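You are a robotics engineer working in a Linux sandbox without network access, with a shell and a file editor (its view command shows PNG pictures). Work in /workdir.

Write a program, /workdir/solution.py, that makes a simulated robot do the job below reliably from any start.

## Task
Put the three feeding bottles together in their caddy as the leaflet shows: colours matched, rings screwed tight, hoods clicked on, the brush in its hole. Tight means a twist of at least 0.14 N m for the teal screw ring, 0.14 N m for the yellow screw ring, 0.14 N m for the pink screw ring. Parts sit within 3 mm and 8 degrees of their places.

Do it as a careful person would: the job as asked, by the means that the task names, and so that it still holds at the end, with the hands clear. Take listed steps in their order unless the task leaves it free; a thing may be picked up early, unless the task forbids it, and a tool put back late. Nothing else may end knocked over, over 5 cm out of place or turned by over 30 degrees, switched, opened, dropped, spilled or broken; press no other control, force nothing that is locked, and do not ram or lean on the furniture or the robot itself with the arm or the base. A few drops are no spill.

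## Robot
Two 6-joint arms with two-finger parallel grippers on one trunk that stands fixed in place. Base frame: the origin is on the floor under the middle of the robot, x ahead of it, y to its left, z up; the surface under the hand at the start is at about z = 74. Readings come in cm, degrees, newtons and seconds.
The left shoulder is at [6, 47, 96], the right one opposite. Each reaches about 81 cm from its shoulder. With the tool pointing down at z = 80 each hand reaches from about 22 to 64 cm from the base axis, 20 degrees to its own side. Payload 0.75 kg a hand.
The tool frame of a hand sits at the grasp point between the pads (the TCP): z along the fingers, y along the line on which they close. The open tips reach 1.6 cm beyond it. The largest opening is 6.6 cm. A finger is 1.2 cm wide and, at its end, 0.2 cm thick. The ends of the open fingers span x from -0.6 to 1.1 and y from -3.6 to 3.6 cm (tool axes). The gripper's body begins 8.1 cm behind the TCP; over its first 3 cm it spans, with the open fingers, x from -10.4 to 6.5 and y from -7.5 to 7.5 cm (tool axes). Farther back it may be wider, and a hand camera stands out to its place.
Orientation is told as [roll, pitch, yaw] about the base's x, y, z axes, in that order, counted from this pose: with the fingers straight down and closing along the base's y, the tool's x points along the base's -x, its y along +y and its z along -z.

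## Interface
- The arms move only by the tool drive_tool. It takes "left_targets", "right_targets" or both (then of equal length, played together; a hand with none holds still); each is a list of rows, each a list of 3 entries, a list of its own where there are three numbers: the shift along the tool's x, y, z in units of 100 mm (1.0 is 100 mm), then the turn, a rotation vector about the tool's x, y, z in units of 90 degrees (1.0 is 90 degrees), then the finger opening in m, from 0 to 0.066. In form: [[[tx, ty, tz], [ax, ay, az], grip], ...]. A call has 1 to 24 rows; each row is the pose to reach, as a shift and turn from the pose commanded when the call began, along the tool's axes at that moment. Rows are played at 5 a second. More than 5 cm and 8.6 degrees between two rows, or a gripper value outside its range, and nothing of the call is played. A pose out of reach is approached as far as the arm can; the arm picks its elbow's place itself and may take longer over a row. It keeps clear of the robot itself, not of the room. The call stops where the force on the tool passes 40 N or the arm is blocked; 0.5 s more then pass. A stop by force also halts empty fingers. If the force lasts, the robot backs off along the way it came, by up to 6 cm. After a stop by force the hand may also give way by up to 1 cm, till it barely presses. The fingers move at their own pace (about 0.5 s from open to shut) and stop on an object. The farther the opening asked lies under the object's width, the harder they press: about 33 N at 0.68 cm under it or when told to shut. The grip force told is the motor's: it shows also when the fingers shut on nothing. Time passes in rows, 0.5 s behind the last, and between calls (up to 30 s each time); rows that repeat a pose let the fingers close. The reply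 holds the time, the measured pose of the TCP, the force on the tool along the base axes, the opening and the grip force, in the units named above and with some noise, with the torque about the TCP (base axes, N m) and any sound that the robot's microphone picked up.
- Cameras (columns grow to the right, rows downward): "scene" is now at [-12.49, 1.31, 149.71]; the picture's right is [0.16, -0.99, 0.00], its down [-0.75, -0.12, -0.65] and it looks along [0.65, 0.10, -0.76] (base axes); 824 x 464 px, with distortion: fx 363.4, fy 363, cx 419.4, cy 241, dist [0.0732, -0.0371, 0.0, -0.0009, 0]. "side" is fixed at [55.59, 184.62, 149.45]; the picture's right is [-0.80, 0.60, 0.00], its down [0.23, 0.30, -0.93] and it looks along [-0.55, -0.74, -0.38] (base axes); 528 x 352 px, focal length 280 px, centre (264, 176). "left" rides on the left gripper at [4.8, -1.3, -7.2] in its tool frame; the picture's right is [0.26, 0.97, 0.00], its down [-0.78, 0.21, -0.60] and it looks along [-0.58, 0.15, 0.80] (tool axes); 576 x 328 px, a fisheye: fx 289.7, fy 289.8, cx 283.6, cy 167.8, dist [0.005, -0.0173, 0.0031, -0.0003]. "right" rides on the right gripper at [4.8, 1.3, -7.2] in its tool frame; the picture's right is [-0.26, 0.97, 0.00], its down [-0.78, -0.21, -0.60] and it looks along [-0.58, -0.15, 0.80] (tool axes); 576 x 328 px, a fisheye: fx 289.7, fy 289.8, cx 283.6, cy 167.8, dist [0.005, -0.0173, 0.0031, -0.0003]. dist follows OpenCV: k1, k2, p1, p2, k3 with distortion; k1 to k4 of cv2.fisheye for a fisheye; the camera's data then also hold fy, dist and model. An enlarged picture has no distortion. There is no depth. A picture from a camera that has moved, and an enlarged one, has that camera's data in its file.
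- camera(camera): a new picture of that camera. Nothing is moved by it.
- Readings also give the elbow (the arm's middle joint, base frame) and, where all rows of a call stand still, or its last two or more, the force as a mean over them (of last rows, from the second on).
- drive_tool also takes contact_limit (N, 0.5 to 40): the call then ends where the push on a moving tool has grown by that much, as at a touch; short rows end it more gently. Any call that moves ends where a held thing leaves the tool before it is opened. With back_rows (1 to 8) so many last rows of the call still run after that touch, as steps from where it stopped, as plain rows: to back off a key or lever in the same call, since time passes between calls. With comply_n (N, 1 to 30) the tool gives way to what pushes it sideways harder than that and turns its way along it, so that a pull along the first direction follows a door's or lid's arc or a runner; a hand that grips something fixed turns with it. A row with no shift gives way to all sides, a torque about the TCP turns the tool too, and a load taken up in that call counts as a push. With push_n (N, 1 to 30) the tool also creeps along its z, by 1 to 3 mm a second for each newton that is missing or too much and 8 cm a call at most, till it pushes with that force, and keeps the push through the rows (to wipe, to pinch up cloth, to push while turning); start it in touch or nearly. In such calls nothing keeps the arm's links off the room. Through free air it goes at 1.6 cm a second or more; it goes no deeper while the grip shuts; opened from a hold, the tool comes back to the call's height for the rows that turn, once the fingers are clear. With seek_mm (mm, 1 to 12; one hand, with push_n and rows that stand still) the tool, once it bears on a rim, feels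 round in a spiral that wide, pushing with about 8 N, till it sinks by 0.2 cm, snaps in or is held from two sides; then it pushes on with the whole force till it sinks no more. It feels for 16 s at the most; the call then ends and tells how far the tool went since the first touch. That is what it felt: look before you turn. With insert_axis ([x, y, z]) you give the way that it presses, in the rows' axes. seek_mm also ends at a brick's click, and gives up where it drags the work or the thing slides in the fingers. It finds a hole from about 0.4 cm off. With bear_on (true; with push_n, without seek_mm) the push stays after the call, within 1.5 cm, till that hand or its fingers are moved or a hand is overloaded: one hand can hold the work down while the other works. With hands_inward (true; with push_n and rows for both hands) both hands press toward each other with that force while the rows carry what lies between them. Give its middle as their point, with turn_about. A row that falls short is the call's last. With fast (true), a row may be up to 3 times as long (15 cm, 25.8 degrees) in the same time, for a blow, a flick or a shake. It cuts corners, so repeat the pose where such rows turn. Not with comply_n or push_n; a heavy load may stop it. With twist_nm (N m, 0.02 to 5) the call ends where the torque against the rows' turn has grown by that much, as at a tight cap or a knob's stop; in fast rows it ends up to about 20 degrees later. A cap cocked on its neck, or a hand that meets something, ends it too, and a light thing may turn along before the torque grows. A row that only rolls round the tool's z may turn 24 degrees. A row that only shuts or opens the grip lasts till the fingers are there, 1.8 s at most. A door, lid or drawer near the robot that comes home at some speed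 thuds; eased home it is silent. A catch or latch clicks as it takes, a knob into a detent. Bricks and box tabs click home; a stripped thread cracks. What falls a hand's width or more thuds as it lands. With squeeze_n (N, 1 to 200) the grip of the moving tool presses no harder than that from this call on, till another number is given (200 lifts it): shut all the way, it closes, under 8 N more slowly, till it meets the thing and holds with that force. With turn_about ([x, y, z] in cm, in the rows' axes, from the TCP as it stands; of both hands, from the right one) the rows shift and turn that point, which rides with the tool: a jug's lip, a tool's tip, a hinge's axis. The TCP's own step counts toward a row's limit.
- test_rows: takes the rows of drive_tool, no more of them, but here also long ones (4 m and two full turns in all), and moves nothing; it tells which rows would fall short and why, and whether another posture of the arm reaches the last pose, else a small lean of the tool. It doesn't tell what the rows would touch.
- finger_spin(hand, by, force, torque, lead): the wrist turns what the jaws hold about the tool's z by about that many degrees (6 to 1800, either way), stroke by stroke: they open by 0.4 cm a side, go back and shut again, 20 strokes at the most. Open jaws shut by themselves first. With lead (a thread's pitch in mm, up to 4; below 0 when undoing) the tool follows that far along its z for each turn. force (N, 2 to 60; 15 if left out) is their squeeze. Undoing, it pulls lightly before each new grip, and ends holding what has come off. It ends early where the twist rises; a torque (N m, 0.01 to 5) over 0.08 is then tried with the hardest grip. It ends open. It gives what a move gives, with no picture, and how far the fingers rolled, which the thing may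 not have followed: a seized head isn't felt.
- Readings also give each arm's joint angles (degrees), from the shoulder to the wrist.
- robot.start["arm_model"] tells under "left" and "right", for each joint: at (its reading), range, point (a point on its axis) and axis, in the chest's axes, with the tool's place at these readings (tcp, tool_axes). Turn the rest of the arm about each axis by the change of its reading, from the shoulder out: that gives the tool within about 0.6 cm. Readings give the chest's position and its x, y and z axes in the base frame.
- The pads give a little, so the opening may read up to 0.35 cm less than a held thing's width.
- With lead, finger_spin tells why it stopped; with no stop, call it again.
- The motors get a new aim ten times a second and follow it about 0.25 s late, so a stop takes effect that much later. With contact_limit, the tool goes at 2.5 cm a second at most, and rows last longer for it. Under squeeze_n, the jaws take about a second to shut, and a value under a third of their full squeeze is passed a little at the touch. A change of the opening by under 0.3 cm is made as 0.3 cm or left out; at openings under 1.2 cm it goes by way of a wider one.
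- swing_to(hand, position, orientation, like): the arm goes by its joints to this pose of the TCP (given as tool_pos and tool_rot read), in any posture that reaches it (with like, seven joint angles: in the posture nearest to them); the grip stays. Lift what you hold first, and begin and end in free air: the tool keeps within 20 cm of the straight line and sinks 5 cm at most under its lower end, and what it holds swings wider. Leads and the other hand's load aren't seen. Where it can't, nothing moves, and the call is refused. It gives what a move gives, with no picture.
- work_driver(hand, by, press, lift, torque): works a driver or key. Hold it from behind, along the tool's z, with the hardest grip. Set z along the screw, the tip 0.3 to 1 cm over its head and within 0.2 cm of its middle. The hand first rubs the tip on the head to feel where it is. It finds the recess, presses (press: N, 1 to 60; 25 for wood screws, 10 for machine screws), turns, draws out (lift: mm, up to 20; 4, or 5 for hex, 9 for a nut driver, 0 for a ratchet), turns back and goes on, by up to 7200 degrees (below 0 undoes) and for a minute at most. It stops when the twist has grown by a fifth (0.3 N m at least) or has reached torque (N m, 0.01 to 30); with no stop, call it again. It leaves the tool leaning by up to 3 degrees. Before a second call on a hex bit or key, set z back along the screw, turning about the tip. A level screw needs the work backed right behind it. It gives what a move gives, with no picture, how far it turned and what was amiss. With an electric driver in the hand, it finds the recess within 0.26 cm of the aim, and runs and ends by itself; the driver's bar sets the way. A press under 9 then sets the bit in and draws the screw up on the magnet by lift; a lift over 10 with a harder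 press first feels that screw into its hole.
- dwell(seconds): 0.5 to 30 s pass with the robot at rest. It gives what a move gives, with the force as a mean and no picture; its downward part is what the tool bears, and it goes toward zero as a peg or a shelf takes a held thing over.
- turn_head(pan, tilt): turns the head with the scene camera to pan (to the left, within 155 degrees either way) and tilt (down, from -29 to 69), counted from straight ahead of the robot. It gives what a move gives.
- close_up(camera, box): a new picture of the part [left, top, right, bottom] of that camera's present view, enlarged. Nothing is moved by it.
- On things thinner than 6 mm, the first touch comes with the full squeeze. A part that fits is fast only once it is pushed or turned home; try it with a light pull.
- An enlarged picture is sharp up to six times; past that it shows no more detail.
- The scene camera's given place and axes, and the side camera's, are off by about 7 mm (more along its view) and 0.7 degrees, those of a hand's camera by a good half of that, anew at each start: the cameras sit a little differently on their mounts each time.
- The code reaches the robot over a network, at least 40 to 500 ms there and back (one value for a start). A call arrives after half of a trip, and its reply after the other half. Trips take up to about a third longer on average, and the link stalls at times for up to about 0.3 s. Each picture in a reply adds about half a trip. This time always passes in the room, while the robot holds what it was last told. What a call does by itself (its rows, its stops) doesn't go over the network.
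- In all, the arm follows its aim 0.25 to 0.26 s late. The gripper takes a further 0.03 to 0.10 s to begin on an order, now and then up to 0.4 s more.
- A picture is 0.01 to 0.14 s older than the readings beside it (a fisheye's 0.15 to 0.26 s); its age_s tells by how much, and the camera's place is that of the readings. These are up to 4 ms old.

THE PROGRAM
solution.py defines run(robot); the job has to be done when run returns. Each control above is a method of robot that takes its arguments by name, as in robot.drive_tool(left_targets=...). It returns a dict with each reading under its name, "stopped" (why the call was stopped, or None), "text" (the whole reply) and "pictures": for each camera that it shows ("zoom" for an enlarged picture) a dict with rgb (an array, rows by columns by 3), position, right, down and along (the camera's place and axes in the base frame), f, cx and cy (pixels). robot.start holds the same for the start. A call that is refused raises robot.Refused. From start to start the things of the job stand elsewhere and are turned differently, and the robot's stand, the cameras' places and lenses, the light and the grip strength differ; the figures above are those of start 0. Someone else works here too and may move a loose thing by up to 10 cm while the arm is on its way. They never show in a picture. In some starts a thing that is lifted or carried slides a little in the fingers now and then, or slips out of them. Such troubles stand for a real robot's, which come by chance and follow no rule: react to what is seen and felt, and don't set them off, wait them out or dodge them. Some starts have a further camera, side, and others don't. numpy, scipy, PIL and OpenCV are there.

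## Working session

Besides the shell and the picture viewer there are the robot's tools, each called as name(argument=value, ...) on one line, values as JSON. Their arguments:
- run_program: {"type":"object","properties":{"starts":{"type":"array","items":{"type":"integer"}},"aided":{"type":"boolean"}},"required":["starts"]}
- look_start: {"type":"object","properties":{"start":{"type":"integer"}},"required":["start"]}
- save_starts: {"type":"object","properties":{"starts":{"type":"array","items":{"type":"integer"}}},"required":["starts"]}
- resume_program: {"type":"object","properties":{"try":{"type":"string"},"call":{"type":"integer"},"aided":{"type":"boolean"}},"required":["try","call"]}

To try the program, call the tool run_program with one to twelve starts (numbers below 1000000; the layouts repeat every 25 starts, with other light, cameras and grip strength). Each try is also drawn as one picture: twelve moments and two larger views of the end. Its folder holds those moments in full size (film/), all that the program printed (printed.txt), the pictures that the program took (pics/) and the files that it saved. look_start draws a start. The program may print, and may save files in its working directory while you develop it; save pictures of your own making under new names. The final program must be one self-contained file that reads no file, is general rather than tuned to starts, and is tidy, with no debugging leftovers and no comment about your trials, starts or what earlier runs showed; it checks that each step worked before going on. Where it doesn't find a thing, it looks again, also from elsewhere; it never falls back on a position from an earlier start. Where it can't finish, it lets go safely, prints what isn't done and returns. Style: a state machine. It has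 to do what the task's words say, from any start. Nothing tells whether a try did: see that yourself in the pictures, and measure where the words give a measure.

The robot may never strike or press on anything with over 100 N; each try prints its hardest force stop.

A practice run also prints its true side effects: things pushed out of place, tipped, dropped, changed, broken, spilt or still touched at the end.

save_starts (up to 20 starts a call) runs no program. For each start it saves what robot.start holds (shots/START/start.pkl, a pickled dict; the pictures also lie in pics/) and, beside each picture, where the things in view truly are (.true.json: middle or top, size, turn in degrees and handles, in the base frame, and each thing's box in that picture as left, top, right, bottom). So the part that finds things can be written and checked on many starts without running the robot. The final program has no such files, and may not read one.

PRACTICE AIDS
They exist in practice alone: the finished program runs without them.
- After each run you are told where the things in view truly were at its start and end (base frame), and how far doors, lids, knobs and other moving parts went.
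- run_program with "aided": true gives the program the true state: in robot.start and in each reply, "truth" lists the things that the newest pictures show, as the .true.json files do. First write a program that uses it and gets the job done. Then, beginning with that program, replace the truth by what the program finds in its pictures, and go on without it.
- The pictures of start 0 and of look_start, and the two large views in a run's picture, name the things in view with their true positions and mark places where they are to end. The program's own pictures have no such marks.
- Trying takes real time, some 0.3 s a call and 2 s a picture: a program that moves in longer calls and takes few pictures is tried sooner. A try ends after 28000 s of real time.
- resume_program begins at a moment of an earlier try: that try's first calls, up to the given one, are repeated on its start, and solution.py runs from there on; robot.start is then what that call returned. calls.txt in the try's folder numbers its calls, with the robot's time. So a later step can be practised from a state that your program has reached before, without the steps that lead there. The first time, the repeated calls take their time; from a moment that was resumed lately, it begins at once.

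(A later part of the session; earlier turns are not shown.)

run_program(starts=[121,122,123,124,129,130,131,133,134,135,140,141], aided=true)

```text
start 121: the program ran to its end; ended at 2013 s after 1092 calls; force stops 0; side effects: none; picture: runs/030_start121/film.png
truly, at the start (base frame, cm): teal feeding bottle middle [45.1, 33.5, 80.4], turned -173.0 degrees; vent tube middle [46.3, 44.7, 77.7], turned -42.0 degrees; bottle teat middle [42.4, 20.6, 77.0], turned 1.0 degrees; yellow feeding bottle middle [57.7, 48.7, 76.6], turned -177.0 degrees; vent tube middle [42.3, 11.2, 76.3], turned 93.0 degrees; bottle teat middle [30.4, 8.3, 76.7], turned -78.0 degrees; pink feeding bottle middle [35.0, 38.6, 80.4], turned -112.0 degrees; vent tube middle [65.8, 30.4, 77.7], turned -152.0 degrees; bottle teat middle [33.3, 25.5, 77.0], turned 99.0 degrees; teat brush middle [38.5, -8.0, 80.9], turned -90.0 degrees; teal screw ring middle [62.4, -9.6, 76.3], turned -114.0 degrees; teal teat hood middle [59.7, -35.9, 76.1], turned 61.0 degrees; yellow screw ring middle [49.0, -34.2, 75.3], turned 176.0 degrees; yellow teat hood middle [29.5, -27.7, 76.6], turned 37.0 degrees; pink screw ring middle [50.5, -16.7, 76.3], turned -94.0 degrees; pink teat hood middle [65.3, -22.2, 76.9], turned -119.0 degrees
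truly, at the end (base frame, cm): teal feeding bottle middle [53.5, 15.3, 81.1], turned -98.0 degrees; vent tube middle [53.6, 15.3, 84.0], turned 60.0 degrees; bottle teat middle [53.6, 15.3, 88.8], turned 89.0 degrees; yellow feeding bottle middle [53.5, 6.9, 81.1], turned -38.0 degrees; vent tube middle [53.5, -1.6, 84.0], turned -61.0 degrees; bottle teat middle [53.5, -1.6, 88.8], turned 118.0 degrees; pink feeding bottle middle [53.5, -1.6, 81.1], turned -38.0 degrees; vent tube middle [53.5, 6.9, 84.0], turned -25.0 degrees; bottle teat middle [53.5, 6.9, 88.8], turned -1.0 degrees; teat brush middle [53.5, -8.2, 81.6], turned 38.0 degrees; teal screw ring middle [53.5, 15.3, 86.7], turned 32.0 degrees; teal teat hood middle [53.5, 15.3, 89.4], turned 21.0 degrees; yellow screw ring middle [53.5, 6.9, 86.7], turned 94.0 degrees; yellow teat hood middle [53.5, 6.9, 89.4], turned -80.0 degrees; pink screw ring middle [53.5, -1.6, 86.7], turned -179.0 degrees; pink teat hood middle [53.5, -1.6, 89.4], turned -95.0 degrees
Setback: the left arm was stopped: stopped in row 6 (left hand): the held thing left the tool; the commanded pose is now the measured one
The teal ring has twice borne a twist of 0.21 N m or more.
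The yellow ring has twice borne a twist of 0.21 N m or more.
The pink ring has twice borne a twist of 0.21 N m or more.
The three bottles and the brush are in the caddy.
calls 1092 time 2013 cpu 125 views 194 rss 267

start 122: the program ran to its end; ended at 2288 s after 1265 calls; force stops 0; side effects: none; picture: runs/030_start122/film.png
truly, at the start (base frame, cm): teal feeding bottle middle [48.9, 28.8, 80.4], turned -10.0 degrees; vent tube middle [31.0, 6.9, 77.7], turned 33.0 degrees; bottle teat middle [38.5, 7.5, 77.0], turned -90.0 degrees; yellow feeding bottle middle [73.1, 26.4, 76.6], turned -86.0 degrees; vent tube middle [38.8, 15.6, 76.3], turned -67.0 degrees; bottle teat middle [40.3, 23.0, 77.0], turned 179.0 degrees; pink feeding bottle middle [36.8, 34.0, 79.4], turned 99.0 degrees; vent tube middle [61.6, -5.6, 76.3], turned -4.0 degrees; bottle teat middle [51.1, 18.8, 77.0], turned 63.0 degrees; teat brush middle [38.5, -18.0, 80.9], turned -90.0 degrees; teal screw ring middle [66.8, -39.7, 75.9], turned 24.0 degrees; teal teat hood middle [33.6, -33.5, 77.1], turned -83.0 degrees; yellow screw ring middle [42.3, -46.6, 75.3], turned -10.0 degrees; yellow teat hood middle [52.4, -37.2, 77.1], turned -177.0 degrees; pink screw ring middle [43.9, -29.6, 76.3], turned -7.0 degrees; pink teat hood middle [62.8, -23.9, 77.1], turned -13.0 degrees
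truly, at the end (base frame, cm): teal feeding bottle middle [53.3, 5.4, 81.1], turned 73.0 degrees; vent tube middle [53.3, 5.4, 84.0], turned -77.0 degrees; bottle teat middle [53.5, -3.1, 88.8], turned 112.0 degrees; yellow feeding bottle middle [53.5, -3.1, 81.1], turned 163.0 degrees; vent tube middle [53.5, -3.0, 84.0], turned -40.0 degrees; bottle teat middle [53.5, -11.6, 88.8], turned 47.0 degrees; pink feeding bottle middle [53.5, -11.6, 81.1], turned 34.0 degrees; vent tube middle [53.6, -11.6, 84.0], turned -124.0 degrees; bottle teat middle [53.3, 5.4, 88.8], turned 20.0 degrees; teat brush middle [53.4, -18.3, 81.6], turned 55.0 degrees; teal screw ring middle [53.3, 5.4, 86.7], turned -91.0 degrees; teal teat hood middle [53.3, 5.4, 89.4], turned 170.0 degrees; yellow screw ring middle [53.5, -3.1, 86.7], turned 24.0 degrees; yellow teat hood middle [53.5, -3.1, 89.4], turned -151.0 degrees; pink screw ring middle [53.5, -11.6, 86.7], turned 16.0 degrees; pink teat hood middle [53.5, -11.6, 89.4], turned -1.0 degrees
The teal ring has twice borne a twist of 0.21 N m or more.
Setback: the yellow ring is not where it was
The yellow ring has twice borne a twist of 0.21 N m or more.
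The pink ring has twice borne a twist of 0.21 N m or more.
Setback: the teal hood is not where it was
Setback: the teal hood is not where it was
The three bottles and the brush are in the caddy.
calls 1265 time 2288 cpu 175 views 222 rss 267

start 123: the program ran to its end; ended at 2393 s after 1240 calls; force stops 0; side effects: none; picture: runs/030_start123/film.png
truly, at the start (base frame, cm): teal feeding bottle middle [53.0, 41.0, 80.4], turned -90.0 degrees; vent tube middle [36.4, 33.9, 75.8], turned 157.0 degrees; bottle teat middle [43.6, 41.3, 77.0], turned -24.0 degrees; yellow feeding bottle middle [66.8, 45.4, 80.4], turned -162.0 degrees; vent tube middle [37.9, 45.8, 75.3], turned 43.0 degrees; bottle teat middle [35.3, 23.8, 76.7], turned -5.0 degrees; pink feeding bottle middle [57.4, 49.9, 79.4], turned -23.0 degrees; vent tube middle [63.6, 35.8, 76.3], turned 71.0 degrees; bottle teat middle [47.4, 5.0, 77.0], turned -122.0 degrees; teat brush middle [43.5, -3.0, 80.9], turned -90.0 degrees; teal screw ring middle [66.1, -11.5, 76.3], turned -33.0 degrees; teal teat hood middle [54.5, -23.4, 77.1], turned 143.0 degrees; yellow screw ring middle [46.3, -31.2, 75.3], turned -69.0 degrees; yellow teat hood middle [42.9, -12.0, 77.1], turned -82.0 degrees; pink screw ring middle [51.2, -11.0, 76.3], turned -67.0 degrees; pink teat hood middle [68.5, -23.2, 77.1], turned 63.0 degrees
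truly, at the end (base frame, cm): teal feeding bottle middle [58.6, 20.3, 81.1], turned -57.0 degrees; vent tube middle [58.5, 20.3, 84.0], turned -125.0 degrees; bottle teat middle [58.5, 20.3, 88.8], turned -10.0 degrees; yellow feeding bottle middle [58.5, 11.8, 81.1], turned 11.0 degrees; vent tube middle [58.5, 3.5, 84.0], turned 116.0 degrees; bottle teat middle [58.5, 11.8, 88.8], turned -55.0 degrees; pink feeding bottle middle [58.5, 3.4, 81.1], turned 139.0 degrees; vent tube middle [58.5, 11.8, 84.0], turned -149.0 degrees; bottle teat middle [58.5, 3.5, 88.8], turned 167.0 degrees; teat brush middle [58.5, -3.2, 81.6], turned -100.0 degrees; teal screw ring middle [58.6, 20.3, 86.7], turned 158.0 degrees; teal teat hood middle [58.6, 20.3, 89.4], turned -148.0 degrees; yellow screw ring middle [58.5, 11.8, 86.7], turned 8.0 degrees; yellow teat hood middle [58.5, 11.8, 89.4], turned -26.0 degrees; pink screw ring middle [58.5, 3.4, 86.7], turned -111.0 degrees; pink teat hood middle [58.5, 3.4, 89.4], turned 48.0 degrees
Setback: the tan teat is not in the hand
The teal ring has twice borne a twist of 0.21 N m or more.
The yellow ring has twice borne a twist of 0.20 N m or more.
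Setback: the pink ring sits askew in the hand
The pink ring has twice borne a twist of 0.21 N m or more.
The three bottles and the brush are in the caddy.
calls 1240 time 2393 cpu 151 views 220 rss 267

start 124: the program ran to its end; ended at 2306 s after 1302 calls; force stops 0; side effects: none; picture: runs/030_start124/film.png
truly, at the start (base frame, cm): teal feeding bottle middle [44.9, 32.8, 80.4], turned 12.0 degrees; vent tube middle [40.6, 40.0, 77.7], turned 91.0 degrees; bottle teat middle [31.9, 15.0, 77.0], turned -140.0 degrees; yellow feeding bottle middle [63.2, 5.9, 80.4], turned 4.0 degrees; vent tube middle [40.7, -6.0, 76.3], turned 136.0 degrees; bottle teat middle [32.9, -6.7, 77.0], turned -74.0 degrees; pink feeding bottle middle [31.8, 26.5, 80.4], turned -133.0 degrees; vent tube middle [65.5, 28.3, 77.7], turned -115.0 degrees; bottle teat middle [29.6, 1.3, 76.5], turned -33.0 degrees; teat brush middle [38.5, -13.0, 80.9], turned -90.0 degrees; teal screw ring middle [58.5, -23.0, 76.3], turned -90.0 degrees; teal teat hood middle [48.9, -21.3, 77.1], turned -126.0 degrees; yellow screw ring middle [43.5, -13.5, 76.3], turned 178.0 degrees; yellow teat hood middle [37.6, -40.3, 76.1], turned 59.0 degrees; pink screw ring middle [50.1, -41.8, 75.3], turned 13.0 degrees; pink teat hood middle [53.4, -33.7, 77.1], turned 120.0 degrees
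truly, at the end (base frame, cm): teal feeding bottle middle [53.6, 10.2, 81.1], turned 121.0 degrees; vent tube middle [53.4, 1.9, 84.0], turned -172.0 degrees; bottle teat middle [53.6, 10.2, 88.8], turned -17.0 degrees; yellow feeding bottle middle [53.5, 1.9, 81.1], turned -80.0 degrees; vent tube middle [53.7, -6.6, 84.0], turned -57.0 degrees; bottle teat middle [53.7, -6.5, 88.8], turned -68.0 degrees; pink feeding bottle middle [53.6, -6.6, 81.1], turned -80.0 degrees; vent tube middle [53.6, 10.2, 84.0], turned 110.0 degrees; bottle teat middle [53.4, 1.8, 88.8], turned 34.0 degrees; teat brush middle [53.5, -13.3, 81.6], turned 29.0 degrees; teal screw ring middle [53.6, 10.2, 86.7], turned -124.0 degrees; teal teat hood middle [53.6, 10.2, 89.4], turned 129.0 degrees; yellow screw ring middle [53.5, 1.9, 86.7], turned -71.0 degrees; yellow teat hood middle [53.5, 1.9, 89.4], turned -123.0 degrees; pink screw ring middle [53.6, -6.6, 86.7], turned 148.0 degrees; pink teat hood middle [53.6, -6.6, 89.4], turned 5.0 degrees
Setback: the purple vent is not where it was
The teal ring has twice borne a twist of 0.21 N m or more.
Setback: there is no room for the right hand at the yellow ring
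Setback: the yellow ring is not where it was
The yellow ring has twice borne a twist of 0.21 N m or more.
The pink ring has twice borne a twist of 0.21 N m or more.
Setback: the teal hood is not where it was
The three bottles and the brush are in the caddy.
calls 1302 time 2306 cpu 177 views 239 rss 267

start 129: the program ran to its end; ended at 2325 s after 1073 calls; force stops 0; side effects: none; picture: runs/030_start129/film.png
truly, at the start (base frame, cm): teal feeding bottle middle [45.6, 38.0, 80.4], turned 2.0 degrees; vent tube middle [36.7, 42.8, 77.7], turned 151.0 degrees; bottle teat middle [30.1, -0.7, 76.6], turned 108.0 degrees; yellow feeding bottle middle [74.5, 30.0, 76.6], turned -95.0 degrees; vent tube middle [45.6, 31.1, 76.3], turned -84.0 degrees; bottle teat middle [42.9, 13.3, 77.0], turned 162.0 degrees; pink feeding bottle middle [32.2, 29.9, 80.4], turned -14.0 degrees; vent tube middle [62.8, 13.6, 76.3], turned 151.0 degrees; bottle teat middle [32.6, -21.1, 77.0], turned 9.0 degrees; teat brush middle [38.5, -8.0, 80.9], turned -90.0 degrees; teal screw ring middle [66.4, -29.3, 75.9], turned 172.0 degrees; teal teat hood middle [39.0, -34.3, 76.1], turned 39.0 degrees; yellow screw ring middle [34.0, -14.4, 76.3], turned -90.0 degrees; yellow teat hood middle [48.9, -31.2, 77.1], turned 101.0 degrees; pink screw ring middle [40.3, -2.1, 76.3], turned -76.0 degrees; pink teat hood middle [65.3, -21.2, 76.9], turned 170.0 degrees
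truly, at the end (base frame, cm): teal feeding bottle middle [53.5, 15.2, 81.1], turned 30.0 degrees; vent tube middle [53.5, -1.6, 84.0], turned 93.0 degrees; bottle teat middle [53.5, -1.6, 88.8], turned 102.0 degrees; yellow feeding bottle middle [53.3, 6.8, 81.1], turned -125.0 degrees; vent tube middle [53.5, 15.2, 84.0], turned -17.0 degrees; bottle teat middle [53.5, 15.2, 88.8], turned 20.0 degrees; pink feeding bottle middle [53.5, -1.6, 81.1], turned -2.0 degrees; vent tube middle [53.3, 6.8, 84.0], turned 11.0 degrees; teat brush middle [53.5, -8.2, 81.6], turned 148.0 degrees; teal screw ring middle [53.5, 15.2, 86.7], turned 81.0 degrees; teal teat hood middle [53.5, 15.2, 89.4], turned -129.0 degrees; yellow screw ring middle [53.3, 6.8, 86.7], turned 154.0 degrees; yellow teat hood middle [53.3, 6.8, 89.4], turned 5.0 degrees; pink screw ring middle [53.5, -1.6, 86.7], turned 42.0 degrees; pink teat hood middle [53.5, -1.6, 89.4], turned -154.0 degrees
The teal ring has twice borne a twist of 0.21 N m or more.
The yellow ring has twice borne a twist of 0.21 N m or more.
The pink ring has twice borne a twist of 0.20 N m or more.
The three bottles and the brush are in the caddy.
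calls 1073 time 2325 cpu 139 views 191 rss 267

start 130: the program ran to its end; ended at 2042 s after 1040 calls; force stops 0; side effects: none; picture: runs/030_start130/film.png
truly, at the start (base frame, cm): teal feeding bottle middle [51.1, 19.0, 80.4], turned 141.0 degrees; vent tube middle [30.6, 1.2, 75.7], turned 100.0 degrees; bottle teat middle [40.9, -0.5, 77.0], turned -13.0 degrees; yellow feeding bottle middle [72.4, 35.6, 76.7], turned -67.0 degrees; vent tube middle [30.2, 22.7, 77.7], turned -34.0 degrees; bottle teat middle [46.1, -34.2, 77.0], turned 2.0 degrees; pink feeding bottle middle [42.4, 7.9, 80.4], turned 39.0 degrees; vent tube middle [58.3, 30.9, 75.8], turned -21.0 degrees; bottle teat middle [31.6, -26.5, 77.0], turned 134.0 degrees; teat brush middle [38.5, -18.0, 80.9], turned -90.0 degrees; teal screw ring middle [55.8, -26.5, 76.3], turned 47.0 degrees; teal teat hood middle [41.3, -44.7, 76.1], turned 114.0 degrees; yellow screw ring middle [38.6, -34.0, 76.3], turned 11.0 degrees; yellow teat hood middle [29.2, -11.4, 76.5], turned 68.0 degrees; pink screw ring middle [54.7, -45.0, 75.3], turned -63.0 degrees; pink teat hood middle [68.3, -36.9, 76.1], turned -90.0 degrees
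truly, at the end (base frame, cm): teal feeding bottle middle [53.6, 5.5, 81.1], turned 77.0 degrees; vent tube middle [53.5, -3.1, 84.0], turned 147.0 degrees; bottle teat middle [53.6, 5.5, 88.8], turned -137.0 degrees; yellow feeding bottle middle [53.5, -3.1, 81.1], turned -174.0 degrees; vent tube middle [53.6, 5.5, 84.0], turned -19.0 degrees; bottle teat middle [53.6, -11.5, 88.8], turned 105.0 degrees; pink feeding bottle middle [53.6, -11.6, 81.1], turned -104.0 degrees; vent tube middle [53.5, -11.5, 84.0], turned -80.0 degrees; bottle teat middle [53.5, -3.1, 88.8], turned -32.0 degrees; teat brush middle [53.6, -18.2, 81.6], turned 108.0 degrees; teal screw ring middle [53.6, 5.5, 86.7], turned 172.0 degrees; teal teat hood middle [53.6, 5.5, 89.4], turned -74.0 degrees; yellow screw ring middle [53.5, -3.1, 86.7], turned -173.0 degrees; yellow teat hood middle [53.5, -3.1, 89.4], turned -60.0 degrees; pink screw ring middle [53.6, -11.6, 86.7], turned -12.0 degrees; pink teat hood middle [53.6, -11.6, 89.4], turned -64.0 degrees
The teal ring has twice borne a twist of 0.21 N m or more.
The yellow ring has twice borne a twist of 0.21 N m or more.
The pink ring has twice borne a twist of 0.21 N m or more.
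The three bottles and the brush are in the caddy.
calls 1040 time 2042 cpu 139 views 183 rss 267

start 131: the program ran to its end; ended at 2260 s after 1201 calls; force stops 0; side effects: none; picture: runs/030_start131/film.png
truly, at the start (base frame, cm): teal feeding bottle middle [48.0, 31.0, 80.4], turned -90.0 degrees; vent tube middle [35.6, 18.6, 76.3], turned -121.0 degrees; bottle teat middle [34.0, 5.9, 77.0], turned 153.0 degrees; yellow feeding bottle middle [61.1, 30.1, 80.4], turned -45.0 degrees; vent tube middle [43.7, 7.3, 76.3], turned 100.0 degrees; bottle teat middle [43.0, 19.3, 77.0], turned -90.0 degrees; pink feeding bottle middle [55.6, 40.8, 79.4], turned -40.0 degrees; vent tube middle [62.8, 10.6, 76.3], turned 164.0 degrees; bottle teat middle [34.7, -2.8, 77.0], turned -180.0 degrees; teat brush middle [38.5, -13.0, 80.9], turned -90.0 degrees; teal screw ring middle [63.5, -17.0, 76.3], turned 87.0 degrees; teal teat hood middle [31.7, -36.0, 76.7], turned -67.0 degrees; yellow screw ring middle [30.6, -21.9, 76.1], turned 164.0 degrees; yellow teat hood middle [45.7, -39.3, 76.1], turned 21.0 degrees; pink screw ring middle [40.8, -22.6, 76.3], turned 101.0 degrees; pink teat hood middle [59.2, -24.8, 77.1], turned 67.0 degrees
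truly, at the end (base frame, cm): teal feeding bottle middle [53.6, 10.3, 81.1], turned -145.0 degrees; vent tube middle [53.5, 1.7, 84.0], turned -14.0 degrees; bottle teat middle [53.5, 1.8, 88.8], turned 58.0 degrees; yellow feeding bottle middle [53.5, 1.7, 81.1], turned 166.0 degrees; vent tube middle [53.6, -6.6, 84.0], turned -114.0 degrees; bottle teat middle [53.6, 10.3, 88.8], turned -34.0 degrees; pink feeding bottle middle [53.6, -6.7, 81.1], turned 135.0 degrees; vent tube middle [53.6, 10.3, 84.0], turned -93.0 degrees; bottle teat middle [53.6, -6.6, 88.8], turned -54.0 degrees; teat brush middle [53.6, -13.3, 81.6], turned 26.0 degrees; teal screw ring middle [53.6, 10.3, 86.7], turned -60.0 degrees; teal teat hood middle [53.6, 10.3, 89.4], turned 142.0 degrees; yellow screw ring middle [53.5, 1.7, 86.7], turned -95.0 degrees; yellow teat hood middle [53.5, 1.7, 89.4], turned -101.0 degrees; pink screw ring middle [53.6, -6.7, 86.7], turned 64.0 degrees; pink teat hood middle [53.6, -6.7, 89.4], turned 81.0 degrees
The teal ring has twice borne a twist of 0.21 N m or more.
The yellow ring has twice borne a twist of 0.21 N m or more.
The pink ring has twice borne a twist of 0.18 N m or more.
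Setback: there is no room for the right hand at the yellow hood
The three bottles and the brush are in the caddy.
calls 1201 time 2260 cpu 158 views 211 rss 267

start 133: the program ran to its end; ended at 1982 s after 1170 calls; force stops 0; side effects: none; picture: runs/030_start133/film.png
truly, at the start (base frame, cm): teal feeding bottle middle [42.6, 38.2, 79.4], turned 54.0 degrees; vent tube middle [30.4, 12.0, 75.7], turned 126.0 degrees; bottle teat middle [41.8, 23.9, 77.0], turned -50.0 degrees; yellow feeding bottle middle [71.7, 25.6, 76.6], turned -90.0 degrees; vent tube middle [44.1, 0.4, 76.3], turned 175.0 degrees; bottle teat middle [44.1, -9.6, 77.0], turned 53.0 degrees; pink feeding bottle middle [33.1, 35.2, 80.4], turned 87.0 degrees; vent tube middle [66.1, 33.3, 77.7], turned 154.0 degrees; bottle teat middle [43.9, 9.3, 77.0], turned 71.0 degrees; teat brush middle [38.5, -13.0, 80.9], turned -90.0 degrees; teal screw ring middle [57.4, -22.7, 76.3], turned -11.0 degrees; teal teat hood middle [30.3, -26.2, 76.8], turned -71.0 degrees; yellow screw ring middle [30.6, 1.8, 76.1], turned -38.0 degrees; yellow teat hood middle [43.9, -32.9, 77.1], turned -5.0 degrees; pink screw ring middle [31.6, -34.2, 76.3], turned -86.0 degrees; pink teat hood middle [67.0, -28.5, 76.6], turned 3.0 degrees
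truly, at the end (base frame, cm): teal feeding bottle middle [53.4, 10.4, 81.1], turned 60.0 degrees; vent tube middle [53.3, 10.4, 84.0], turned -55.0 degrees; bottle teat middle [53.5, 1.9, 88.8], turned -30.0 degrees; yellow feeding bottle middle [53.5, 1.9, 81.1], turned -125.0 degrees; vent tube middle [53.6, 1.8, 84.0], turned 32.0 degrees; bottle teat middle [53.5, -6.7, 88.8], turned -170.0 degrees; pink feeding bottle middle [53.4, -6.7, 81.1], turned -163.0 degrees; vent tube middle [53.5, -6.8, 84.0], turned -50.0 degrees; bottle teat middle [53.3, 10.4, 88.8], turned -62.0 degrees; teat brush middle [53.4, -13.2, 81.6], turned 142.0 degrees; teal screw ring middle [53.4, 10.4, 86.7], turned -82.0 degrees; teal teat hood middle [53.4, 10.4, 89.4], turned -179.0 degrees; yellow screw ring middle [53.5, 1.9, 86.7], turned 45.0 degrees; yellow teat hood middle [53.5, 1.9, 89.4], turned -133.0 degrees; pink screw ring middle [53.4, -6.7, 86.7], turned 41.0 degrees; pink teat hood middle [53.4, -6.7, 89.4], turned 45.0 degrees
Setback: there is no room for the left hand at the tan teat
The teal ring has twice borne a twist of 0.21 N m or more.
The yellow ring has twice borne a twist of 0.21 N m or more.
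The pink ring has twice borne a twist of 0.20 N m or more.
The three bottles and the brush are in the caddy.
calls 1170 time 1982 cpu 155 views 209 rss 267

start 134: the program ran to its end; ended at 1995 s after 1129 calls; force stops 0; side effects: none; picture: runs/030_start134/film.png
truly, at the start (base frame, cm): teal feeding bottle middle [49.2, 38.5, 79.4], turned 180.0 degrees; vent tube middle [40.2, 4.0, 76.3], turned 165.0 degrees; bottle teat middle [43.2, 11.9, 77.0], turned 3.0 degrees; yellow feeding bottle middle [62.0, 24.5, 80.4], turned -161.0 degrees; vent tube middle [43.7, 30.4, 76.3], turned 131.0 degrees; bottle teat middle [30.2, 25.1, 76.6], turned -90.0 degrees; pink feeding bottle middle [34.6, 43.5, 76.6], turned -3.0 degrees; vent tube middle [68.1, 32.8, 77.7], turned -98.0 degrees; bottle teat middle [43.8, -2.5, 77.0], turned -42.0 degrees; teat brush middle [38.5, -13.0, 80.9], turned -90.0 degrees; teal screw ring middle [62.7, -6.9, 76.3], turned 135.0 degrees; teal teat hood middle [51.7, -34.5, 77.1], turned -126.0 degrees; yellow screw ring middle [34.4, -40.1, 75.3], turned -102.0 degrees; yellow teat hood middle [43.0, -41.2, 76.1], turned 147.0 degrees; pink screw ring middle [35.9, -6.9, 76.3], turned -166.0 degrees; pink teat hood middle [63.1, -34.6, 77.1], turned -88.0 degrees
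truly, at the end (base frame, cm): teal feeding bottle middle [53.3, 10.4, 81.1], turned 129.0 degrees; vent tube middle [53.5, 1.9, 84.0], turned -94.0 degrees; bottle teat middle [53.3, 10.4, 88.8], turned 141.0 degrees; yellow feeding bottle middle [53.5, 1.9, 81.1], turned -57.0 degrees; vent tube middle [53.5, -6.5, 84.0], turned -103.0 degrees; bottle teat middle [53.5, 1.9, 88.8], turned -152.0 degrees; pink feeding bottle middle [53.5, -6.5, 81.1], turned 100.0 degrees; vent tube middle [53.3, 10.4, 84.0], turned -6.0 degrees; bottle teat middle [53.5, -6.5, 88.8], turned 170.0 degrees; teat brush middle [53.4, -13.2, 81.6], turned 33.0 degrees; teal screw ring middle [53.3, 10.4, 86.7], turned 168.0 degrees; teal teat hood middle [53.3, 10.4, 89.4], turned 176.0 degrees; yellow screw ring middle [53.5, 1.9, 86.7], turned -165.0 degrees; yellow teat hood middle [53.5, 1.9, 89.4], turned -16.0 degrees; pink screw ring middle [53.5, -6.5, 86.7], turned 180.0 degrees; pink teat hood middle [53.5, -6.5, 89.4], turned -62.0 degrees
The teal ring has twice borne a twist of 0.17 N m or more.
The yellow ring has twice borne a twist of 0.20 N m or more.
The pink ring has twice borne a twist of 0.21 N m or more.
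The three bottles and the brush are in the caddy.
calls 1129 time 1995 cpu 128 views 196 rss 267

start 135: the program ran to its end; ended at 972 s after 495 calls; force stops 0; side effects: none; picture: runs/030_start135/film.png
truly, at the start (base frame, cm): teal feeding bottle middle [43.2, 19.9, 80.4], turned -44.0 degrees; vent tube middle [33.1, -5.6, 75.7], turned -86.0 degrees; bottle teat middle [44.1, -9.6, 77.0], turned -9.0 degrees; yellow feeding bottle middle [58.2, 45.0, 76.7], turned -4.0 degrees; vent tube middle [48.9, 38.1, 77.7], turned -46.0 degrees; bottle teat middle [38.8, -26.0, 77.0], turned -171.0 degrees; pink feeding bottle middle [32.9, 33.1, 80.4], turned 115.0 degrees; vent tube middle [62.0, -1.1, 76.3], turned 36.0 degrees; bottle teat middle [29.9, 13.6, 76.6], turned 16.0 degrees; teat brush middle [38.5, -13.0, 80.9], turned -90.0 degrees; teal screw ring middle [66.3, -33.0, 75.9], turned -135.0 degrees; teal teat hood middle [45.0, -40.4, 76.1], turned -5.0 degrees; yellow screw ring middle [35.2, -39.8, 75.3], turned 32.0 degrees; yellow teat hood middle [29.3, -22.5, 76.6], turned -44.0 degrees; pink screw ring middle [55.3, -40.2, 75.3], turned -151.0 degrees; pink teat hood middle [57.3, -28.2, 77.1], turned 6.0 degrees
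truly, at the end (base frame, cm): teal feeding bottle middle [53.6, 10.3, 81.1], turned 88.0 degrees; vent tube middle [53.5, -6.7, 84.0], turned 76.0 degrees; bottle teat middle [44.1, -9.6, 77.0], turned -9.0 degrees; yellow feeding bottle middle [53.6, 1.9, 81.1], turned -132.0 degrees; vent tube middle [53.6, 10.2, 84.0], turned -75.0 degrees; bottle teat middle [38.8, -26.0, 77.0], turned -171.0 degrees; pink feeding bottle middle [53.5, -6.7, 81.1], turned -140.0 degrees; vent tube middle [64.6, 4.4, 75.7], turned -118.0 degrees; bottle teat middle [29.9, 13.6, 76.5], turned 16.0 degrees; teat brush middle [38.5, -13.0, 80.9], turned -90.0 degrees; teal screw ring middle [66.3, -33.0, 75.9], turned -135.0 degrees; teal teat hood middle [45.0, -40.4, 76.1], turned -5.0 degrees; yellow screw ring middle [35.2, -39.8, 75.3], turned 32.0 degrees; yellow teat hood middle [29.3, -22.5, 76.5], turned -44.0 degrees; pink screw ring middle [55.3, -40.2, 75.3], turned -151.0 degrees; pink teat hood middle [57.3, -28.2, 77.1], turned 6.0 degrees
Setback: the fingers missed the purple vent
Not done: purple vent, tan teat, tan teat, tan teat, teal ring, yellow ring, pink ring, teal hood, yellow hood, pink hood, orange brush
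calls 495 time 972 cpu 122 views 130 rss 267

start 140: the program ran to its end; ended at 1903 s after 1100 calls; force stops 0; side effects: none; picture: runs/030_start140/film.png
truly, at the start (base frame, cm): teal feeding bottle middle [31.9, 33.8, 80.4], turned 157.0 degrees; vent tube middle [41.3, 21.7, 76.3], turned -35.0 degrees; bottle teat middle [33.3, 22.8, 77.0], turned -116.0 degrees; yellow feeding bottle middle [58.7, 26.9, 80.4], turned 82.0 degrees; vent tube middle [42.2, 37.9, 77.7], turned -46.0 degrees; bottle teat middle [47.4, -25.4, 77.0], turned 166.0 degrees; pink feeding bottle middle [39.8, 9.5, 80.4], turned 38.0 degrees; vent tube middle [67.5, 30.2, 77.7], turned 111.0 degrees; bottle teat middle [29.8, -2.5, 76.5], turned -15.0 degrees; teat brush middle [38.5, -13.0, 80.9], turned -90.0 degrees; teal screw ring middle [62.7, -5.4, 76.3], turned 43.0 degrees; teal teat hood middle [35.5, -36.3, 77.1], turned -57.0 degrees; yellow screw ring middle [39.7, -4.6, 76.3], turned 43.0 degrees; yellow teat hood middle [37.3, -25.1, 77.1], turned 0.0 degrees; pink screw ring middle [30.6, -14.1, 76.1], turned -93.0 degrees; pink teat hood middle [59.3, -35.7, 77.1], turned -54.0 degrees
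truly, at the end (base frame, cm): teal feeding bottle middle [53.5, 10.5, 81.1], turned 108.0 degrees; vent tube middle [53.5, 1.9, 84.0], turned -145.0 degrees; bottle teat middle [53.5, 10.5, 88.8], turned -156.0 degrees; yellow feeding bottle middle [53.6, 2.0, 81.1], turned -80.0 degrees; vent tube middle [53.5, 10.5, 84.0], turned 35.0 degrees; bottle teat middle [53.5, -6.6, 88.8], turned -117.0 degrees; pink feeding bottle middle [53.6, -6.6, 81.1], turned 77.0 degrees; vent tube middle [53.5, -6.6, 84.0], turned 122.0 degrees; bottle teat middle [53.5, 2.0, 88.8], turned -34.0 degrees; teat brush middle [53.5, -13.2, 81.6], turned 27.0 degrees; teal screw ring middle [53.5, 10.5, 86.7], turned -76.0 degrees; teal teat hood middle [53.5, 10.5, 89.4], turned -165.0 degrees; yellow screw ring middle [53.6, 2.0, 86.7], turned -95.0 degrees; yellow teat hood middle [53.6, 2.0, 89.4], turned -146.0 degrees; pink screw ring middle [53.6, -6.6, 86.7], turned 80.0 degrees; pink teat hood middle [53.6, -6.6, 89.4], turned -29.0 degrees
Setback: there is no room for the right hand at the teal ring
Setback: the purple vent is not where it was
Setback: the left arm was stopped: stopped in row 5 (left hand): the held thing left the tool; the commanded pose is now the measured one
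Setback: the left arm was stopped: stopped in row 1 (left hand): the held thing left the tool; the commanded pose is now the measured one
The teal ring has twice borne a twist of 0.19 N m or more.
The yellow ring has twice borne a twist of 0.21 N m or more.
The pink ring has twice borne a twist of 0.21 N m or more.
The three bottles and the brush are in the caddy.
calls 1100 time 1903 cpu 121 views 191 rss 267

start 141: the program ran to its end; ended at 1981 s after 1130 calls; force stops 0; side effects: none; picture: runs/030_start141/film.png
truly, at the start (base frame, cm): teal feeding bottle middle [58.3, 44.6, 76.6], turned 177.0 degrees; vent tube middle [41.8, 15.2, 76.3], turned 177.0 degrees; bottle teat middle [31.9, 1.3, 77.0], turned 28.0 degrees; yellow feeding bottle middle [73.8, 33.1, 76.6], turned 94.0 degrees; vent tube middle [42.8, 37.8, 77.7], turned -42.0 degrees; bottle teat middle [38.9, -24.0, 77.0], turned 118.0 degrees; pink feeding bottle middle [34.5, 9.8, 80.4], turned 36.0 degrees; vent tube middle [56.7, 24.1, 76.3], turned -179.0 degrees; bottle teat middle [33.9, 18.9, 77.0], turned 41.0 degrees; teat brush middle [38.5, -13.0, 80.9], turned -90.0 degrees; teal screw ring middle [67.6, -27.2, 75.3], turned -163.0 degrees; teal teat hood middle [38.4, -38.4, 76.7], turned 128.0 degrees; yellow screw ring middle [31.9, -9.8, 76.3], turned 66.0 degrees; yellow teat hood middle [52.3, -33.0, 77.1], turned 135.0 degrees; pink screw ring middle [45.8, -20.4, 76.3], turned 80.0 degrees; pink teat hood middle [65.0, -37.2, 76.6], turned -171.0 degrees
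truly, at the end (base frame, cm): teal feeding bottle middle [53.6, 10.4, 81.1], turned 145.0 degrees; vent tube middle [53.6, 1.8, 84.0], turned -17.0 degrees; bottle teat middle [53.6, 1.8, 88.8], turned -60.0 degrees; yellow feeding bottle middle [53.6, 1.8, 81.1], turned 97.0 degrees; vent tube middle [53.6, 10.5, 84.0], turned 100.0 degrees; bottle teat middle [53.7, -6.6, 88.8], turned 125.0 degrees; pink feeding bottle middle [53.7, -6.6, 81.1], turned -102.0 degrees; vent tube middle [53.7, -6.6, 84.0], turned -58.0 degrees; bottle teat middle [53.6, 10.5, 88.8], turned -128.0 degrees; teat brush middle [53.6, -13.2, 81.6], turned 32.0 degrees; teal screw ring middle [53.6, 10.4, 86.7], turned -161.0 degrees; teal teat hood middle [53.6, 10.4, 89.4], turned -91.0 degrees; yellow screw ring middle [53.6, 1.8, 86.7], turned 46.0 degrees; yellow teat hood middle [53.6, 1.8, 89.4], turned 31.0 degrees; pink screw ring middle [53.7, -6.6, 86.7], turned 136.0 degrees; pink teat hood middle [53.7, -6.6, 89.4], turned -86.0 degrees
Setback: there is no room for the left hand at the purple vent
The teal ring has twice borne a twist of 0.21 N m or more.
The yellow ring has twice borne a twist of 0.21 N m or more.
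The pink ring has twice borne a twist of 0.21 N m or more.
The three bottles and the brush are in the caddy.
calls 1130 time 1981 cpu 142 views 205 rss 267
```

```bash
cd /workdir/tmp; export OMP_NUM_THREADS=1 OPENBLAS_NUM_THREADS=1; grep -v "line up\|peck" ../runs/030_start135/notes.txt | cut -c1-170
```

```text
[0 0s] STATE begin 
[2 4s] STATE find_caddy 
[97 199s] STATE survey 
[146 280s] lost []
[146 280s] STATE choose 
[146 280s] move purple vent right 65 0 2.1 hole None [ 45.55 -27.55  75.48]
[146 280s] STATE inspect purple vent
[151 324s] follow purple vent [60.07  1.11 75.37] [ 0.59 -0.77  0.25] moved [ 0.32 -0.06 -0.02] share 0.79 cover 0.97 sight 0.94
[154 330s] follow purple vent [59.84  1.2  75.51] [ 0.59 -0.77  0.25] moved [-0.24  0.08  0.15] share 0.82 cover 0.95 sight 0.97
[154 330s] STATE take purple vent
[157 333s] follow purple vent [59.8   1.19 75.55] [ 0.59 -0.77  0.25] moved [-0.02  0.    0.02] share 0.81 cover 0.95 sight 1.00
[164 343s] gripped 0.0 of 2.1 [-0.2  -0.12 -0.27]
[164 343s] SETBACK the fingers missed the purple vent
[164 343s] STATE recover purple vent
[167 348s] STATE search purple vent
[173 359s] search purple vent True [64.76  3.72 75.85] lost []
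[173 359s] STATE choose purple vent
[173 359s] STATE review purple vent
[180 377s] caddy [array([ 0.02, -0.03,  0.01]), array([ 0.01,  0.02, -0.04])]
[180 377s] STATE choose purple vent
[180 377s] move teal bottle left 35 0 5.4 hole 0 [53.74  9.75 75.7 ]
[180 377s] STATE inspect teal bottle
[183 385s] follow teal bottle [43.18 19.02 74.99] [-0.01 -0.01  1.  ] moved [-0.22 -0.44 -0.16] share 0.87 cover 1.00 sight 0.99
[186 391s] follow teal bottle [43.38 19.4  75.17] [-0. -0.  1.] moved [0.2  0.41 0.19] share 0.54 cover 0.96 sight 0.75
[186 391s] STATE take teal bottle
[189 394s] follow teal bottle [43.36 19.42 75.16] [-0. -0.  1.] moved [-0.01  0.02 -0.01] share 0.56 cover 0.95 sight 0.69
[194 401s] gripped 5.23 of 5.4 [-0.04 -0.06 -0.22]
[197 404s] in hand [3.89 0.01 5.22] [-0.57 -0.   -0.82] moved [ 0.07  0.01 -0.01] 0.2 share 0.82 gap 5.23
[197 404s] STATE carry teal bottle
[201 415s] caddy? 99 [0.02 0.08 0.2 ]
[204 418s] in hand [3.81 0.04 5.24] [-0.56 -0.   -0.83] moved [-0.08  0.02  0.02] 0.7 share 0.72 gap 5.21
[204 418s] STATE insert teal bottle
[207 424s] STATE release teal bottle
[211 430s] in place? teal bottle [ 0.22 -0.19  0.07] across 0.27 tilt 1.5 share 0.53 cover 0.98 sight 0.66
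[211 430s] STATE choose teal bottle
[211 430s] move yellow bottle left 45 0 5.4 hole 1 [53.68  1.33 75.7 ]
[211 430s] STATE inspect yellow bottle
[214 438s] follow yellow bottle [58.36 39.21 76.43] [ 0.08  1.   -0.  ] moved [ 0.1   0.22 -0.26] share 0.62 cover 0.94 sight 1.00
[217 444s] follow yellow bottle [58.19 39.17 76.76] [0.09 1.   0.02] moved [-0.15 -0.04  0.39] share 0.70 cover 0.84 sight 0.93
[217 444s] STATE take yellow bottle
[220 447s] follow yellow bottle [58.2  39.14 76.8 ] [0.09 1.   0.02] moved [ 0.01 -0.03  0.03] share 0.69 cover 0.88 sight 1.00
[225 454s] gripped 5.21 of 5.4 [ 0.02 -0.06 -0.19]
[228 457s] in hand [ 5.01 -0.01  4.52] [-0.73  0.01 -0.68] moved [ 0.16 -0.01  0.08] 1.8 share 0.75 gap 5.21
[228 457s] STATE carry yellow bottle
[232 468s] caddy? 89 [ 0.02 -0.07  0.17]
[235 472s] in hand [ 4.9  -0.    4.47] [-0.71  0.   -0.7 ] moved [-0.11  0.01 -0.04] 1.4 share 0.78 gap 5.21
[235 472s] STATE insert yellow bottle
[239 480s] STATE release yellow bottle
[243 486s] in place? yellow bottle [ 0.33  0.17 -0.02] across 0.23 tilt 0.6 share 0.61 cover 0.96 sight 0.69
[243 486s] STATE choose yellow bottle
[243 486s] move pink bottle left 35 0 5.4 hole None [39.65  2.39 75.13]
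[243 486s] STATE inspect pink bottle
[248 510s] follow pink bottle [33.17 32.61 75.16] [-0.    0.02  1.  ] moved [-0.11 -0.05  0.1 ] share 0.85 cover 0.98 sight 1.00
[251 515s] follow pink bottle [33.19 32.69 75.17] [-0.    0.01  1.  ] moved [0.02 0.06 0.01] share 0.80 cover 0.97 sight 1.00
[251 515s] STATE take pink bottle
[254 519s] follow pink bottle [33.19 32.71 75.17] [-0.    0.01  1.  ] moved [-0.    0.01 -0.  ] share 0.78 cover 0.96 sight 1.00
[259 526s] gripped 5.3 of 5.4 [ 0.05 -0.07  0.01]
[262 528s] in hand [ 3.81 -0.05  5.56] [-0.55  0.02 -0.83] moved [-0.   -0.05  0.03] 1.1 share 0.70 gap 5.3
[262 528s] STATE carry pink bottle
[266 539s] in hand [ 3.85 -0.06  5.51] [-0.56  0.02 -0.83] moved [ 0.05 -0.01 -0.05] 0.5 share 0.75 gap 5.3
[266 539s] STATE set_down pink bottle
[271 547s] follow pink bottle [39.69  2.06 75.11] [-0.01  0.    1.  ] moved [ 0.01 -0.15 -0.09] share 0.89 cover 0.96 sight 1.00
[271 547s] STATE choose pink bottle
[271 547s] move pink bottle right 35 0 5.4 hole 2 [53.62 -7.24 75.7 ]
[271 547s] STATE inspect pink bottle
[276 562s] follow pink bottle [39.44  2.46 75.11] [-0.   -0.01  1.  ] moved [-0.24  0.37  0.01] share 0.93 cover 0.99 sight 1.00
[280 571s] follow pink bottle [39.56  2.18 75.31] [ 0.   -0.01  1.  ] moved [ 0.12 -0.27  0.2 ] share 0.70 cover 0.95 sight 1.00
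[280 571s] STATE take pink bottle
[283 574s] follow pink bottle [39.56  2.19 75.3 ] [-0.   -0.01  1.  ] moved [ 0.    0.01 -0.01] share 0.75 cover 0.96 sight 1.00
[288 581s] gripped 5.3 of 5.4 [ 0.01 -0.02  0.07]
[291 584s] in hand [ 3.99 -0.03  5.57] [-0.58  0.   -0.81] moved [-0.   -0.03  0.11] 0.4 share 0.75 gap 5.3
[291 584s] STATE carry pink bottle
[294 588s] caddy? 122 [0.01 0.01 0.15]
[297 592s] in hand [ 3.97 -0.03  5.57] [-0.58  0.01 -0.81] moved [-0.02 -0.    0.  ] 0.2 share 0.69 gap 5.3
[297 592s] STATE insert pink bottle
[301 601s] STATE release pink bottle
[305 606s] in place? pink bottle [0.15 0.1  0.17] across 0.25 tilt 0.1 share 0.54 cover 0.98 sight 0.67
[305 606s] STATE choose pink bottle
[305 606s] STATE review pink bottle
[312 621s] caddy [array([-0.05, -0.02, -0.01]), array([-0.1 ,  0.08,  0.08])]
[312 621s] in place? teal bottle [-0.05 -0.08  0.26] across 0.15 tilt 1.3 share 0.26 cover 0.92 sight 1.07
[312 621s] in place? yellow bottle [ 0.19 -0.05  0.17] across 0.26 tilt 1.6 share 0.38 cover 0.88 sight 1.10
[312 621s] in place? pink bottle [-0.05  0.    0.22] across 0.14 tilt 3.1 share 0.37 cover 0.94 sight 1.13
[312 621s] STATE choose pink bottle
[312 621s] move purple vent left 25 0 2.1 hole 0 [53.7  9.8 80.3]
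[312 621s] STATE inspect purple vent
[315 628s] follow purple vent [49.34 37.72 74.16] [-0.01  0.    1.  ] moved [ 0.02  0.13 -0.03] share 0.76 cover 0.95 sight 1.00
[318 635s] follow purple vent [49.33 37.65 74.23] [-0.01 -0.    1.  ] moved [-0.04 -0.09  0.07] share 0.75 cover 0.97 sight 1.00
[318 635s] STATE take purple vent
[321 638s] follow purple vent [49.34 37.65 74.24] [-0.01 -0.    1.  ] moved [ 0.01 -0.    0.01] share 0.74 cover 0.96 sight 1.00
[327 646s] gripped 1.99 of 2.1 [ 0.18 -0.03 -0.01]
[330 649s] in hand [3.31 0.09 7.77] [-0.4  -0.01 -0.91] moved [-0.22  0.09  0.2 ] 1.5 share 0.84 gap 1.99
[330 649s] STATE carry purple vent
[333 654s] caddy? 102 [ 0.07 -0.03  0.17]
[336 659s] in hand [3.52 0.07 7.65] [-0.43 -0.01 -0.9 ] moved [ 0.21 -0.02 -0.13] 1.8 share 0.74 gap 1.99
[336 659s] STATE insert purple vent
[340 668s] STATE release purple vent
[344 674s] in place? purple vent [ 0.1  -0.13  0.07] across 0.18 tilt 0.2 share 0.72 cover 0.87 sight 0.96
[344 674s] STATE choose purple vent
[344 674s] move purple vent right 65 180 2.1 hole 2 [53.61 -7.23 80.3 ]
[344 674s] STATE inspect purple vent
[348 697s] follow purple vent [36.83 -5.89 75.41] [-1.   -0.04  0.08] moved [-0.09 -0.02  0.03] share 0.75 cover 0.93 sight 1.00
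[351 703s] follow purple vent [36.86 -5.87 75.48] [-0.99 -0.04  0.09] moved [0.03 0.04 0.11] share 0.85 cover 0.99 sight 1.00
[351 703s] STATE take purple vent
[354 706s] follow purple vent [36.85 -5.86 75.48] [-0.99 -0.04  0.09] moved [-0.    0.01 -0.  ] share 0.87 cover 0.98 sight 1.00
[360 715s] gripped 1.97 of 2.1 [0.04 0.05 0.  ]
[363 718s] in hand [-6.79 -0.04  4.18] [ 0.92 -0.   -0.4 ] moved [-0.29 -0.04  0.13] 1.8 share 0.85 gap 1.97
[363 718s] STATE carry purple vent
[367 728s] caddy? 88 [-0.02 -0.04  0.09]
[370 733s] in hand [-7.05 -0.16  4.23] [ 0.91  0.03 -0.4 ] moved [-0.26 -0.12  0.05] 2.1 share 0.68 gap 1.94
[370 733s] STATE insert purple vent
[373 743s] STATE release purple vent
[377 748s] in place? purple vent [-0.05 -0.01  0.08] across 0.03 tilt 0.2 share 0.72 cover 0.97 sight 0.95
[377 748s] STATE choose purple vent
[377 748s] STATE search purple vent
[384 763s] search purple vent True [64.76  3.74 75.93] lost []
[384 763s] STATE choose purple vent
[384 763s] STATE review purple vent
[391 781s] caddy [array([ 0.02,  0.02, -0.08]), array([-0.07,  0.13, -0.01])]
[391 781s] in place? purple vent [-0.02 -0.14  0.21] across 0.20 tilt 2.0 share 0.33 cover 0.85 sight 1.83
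[391 781s] in place? yellow bottle [ 0.2  -0.06  0.16] across 0.26 tilt 1.9 share 0.41 cover 0.89 sight 1.10
[391 781s] in place? purple vent [-0.13 -0.03  0.17] across 0.16 tilt 0.6 share 0.37 cover 0.93 sight 1.83
[391 781s] STATE choose purple vent
[391 781s] STATE survey purple vent
[442 872s] lost []
[442 872s] STATE choose purple vent
[442 872s] STATE survey purple vent
[494 966s] lost []
[494 966s] STATE choose purple vent
[494 966s] STATE finish purple vent
```

```bash
cd /workdir; ls; ls tmp | head -100; wc -l src/*.py; ls -d runs/* tries/* 2>/dev/null | tail -20
```

```text
build.py
pics
runs
shots
solution.py
src
start0
tmp
a.png
b.png
c1.py
cad.py
col.py
cs.py
e1.py
e2.py
e3.py
e4.py
fin.py
final_028.py
fits.pkl
fr.pkl
g.py
ih.py
k4.py
k5.py
k6.py
kin.py
kin2.py
kin3.py
ld.py
lg.py
m0.png
m1.png
m2.png
m3.png
m4.png
mem.txt
mont.py
mont2.py
o1
o1.txt
o2
o2.txt
o3.txt
p.out
pl.py
r_006_0.pkl
r_006_9.pkl
r_007_0.pkl
r_007_13.pkl
r_007_23.pkl
s_006_0.pkl
s_006_9.pkl
s_007_0.pkl
s_007_13.pkl
s_007_23.pkl
sc0.pkl
sc1.pkl
sc10.pkl
sc11.pkl
sc2.pkl
sc3.pkl
sc4.pkl
sc5.pkl
sc6.pkl
sc7.pkl
sc8.pkl
sc9.pkl
sh.py
src_backup1
src_backup2
src_backup3
src_backup4
src_backup5
src_backup6
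src_backup7
sub.py
t1.py
t10.py
t11.py
t12.py
t13.py
t14.py
t15.py
t16.py
t17.py
t18.py
t2.py
t20.py
t21.py
t22.py
t23.py
t24.py
t25.py
t26.py
t27.py
t28.py
t29.py
t3.py
t30.py
t31.py
t32.py
t33.py
t34.py
t35.py
t36.pkl
t36.py
   133 src/a_geom.py
   215 src/b_arm.py
   349 src/c_view.py
   220 src/d_parts.py
   354 src/e_scene.py
   268 src/f_plan.py
   658 src/g_job.py
    23 src/x_base.py
    23 src/x_body.py
    20 src/x_brush.py
    82 src/x_dev.py
    72 src/x_gather.py
    20 src/x_noise.py
     2 src/x_par.py
    24 src/x_screw.py
    13 src/x_teat.py
    50 src/x_wob.py
  2526 total
runs/028_start107
runs/028_start111
runs/028_start112
runs/028_start113
runs/028_start114
runs/028_start118
runs/028_start119
runs/028_start120
runs/030_start121
runs/030_start122
runs/030_start123
runs/030_start124
runs/030_start129
runs/030_start130
runs/030_start131
runs/030_start133
runs/030_start134
runs/030_start135
runs/030_start140
runs/030_start141
```

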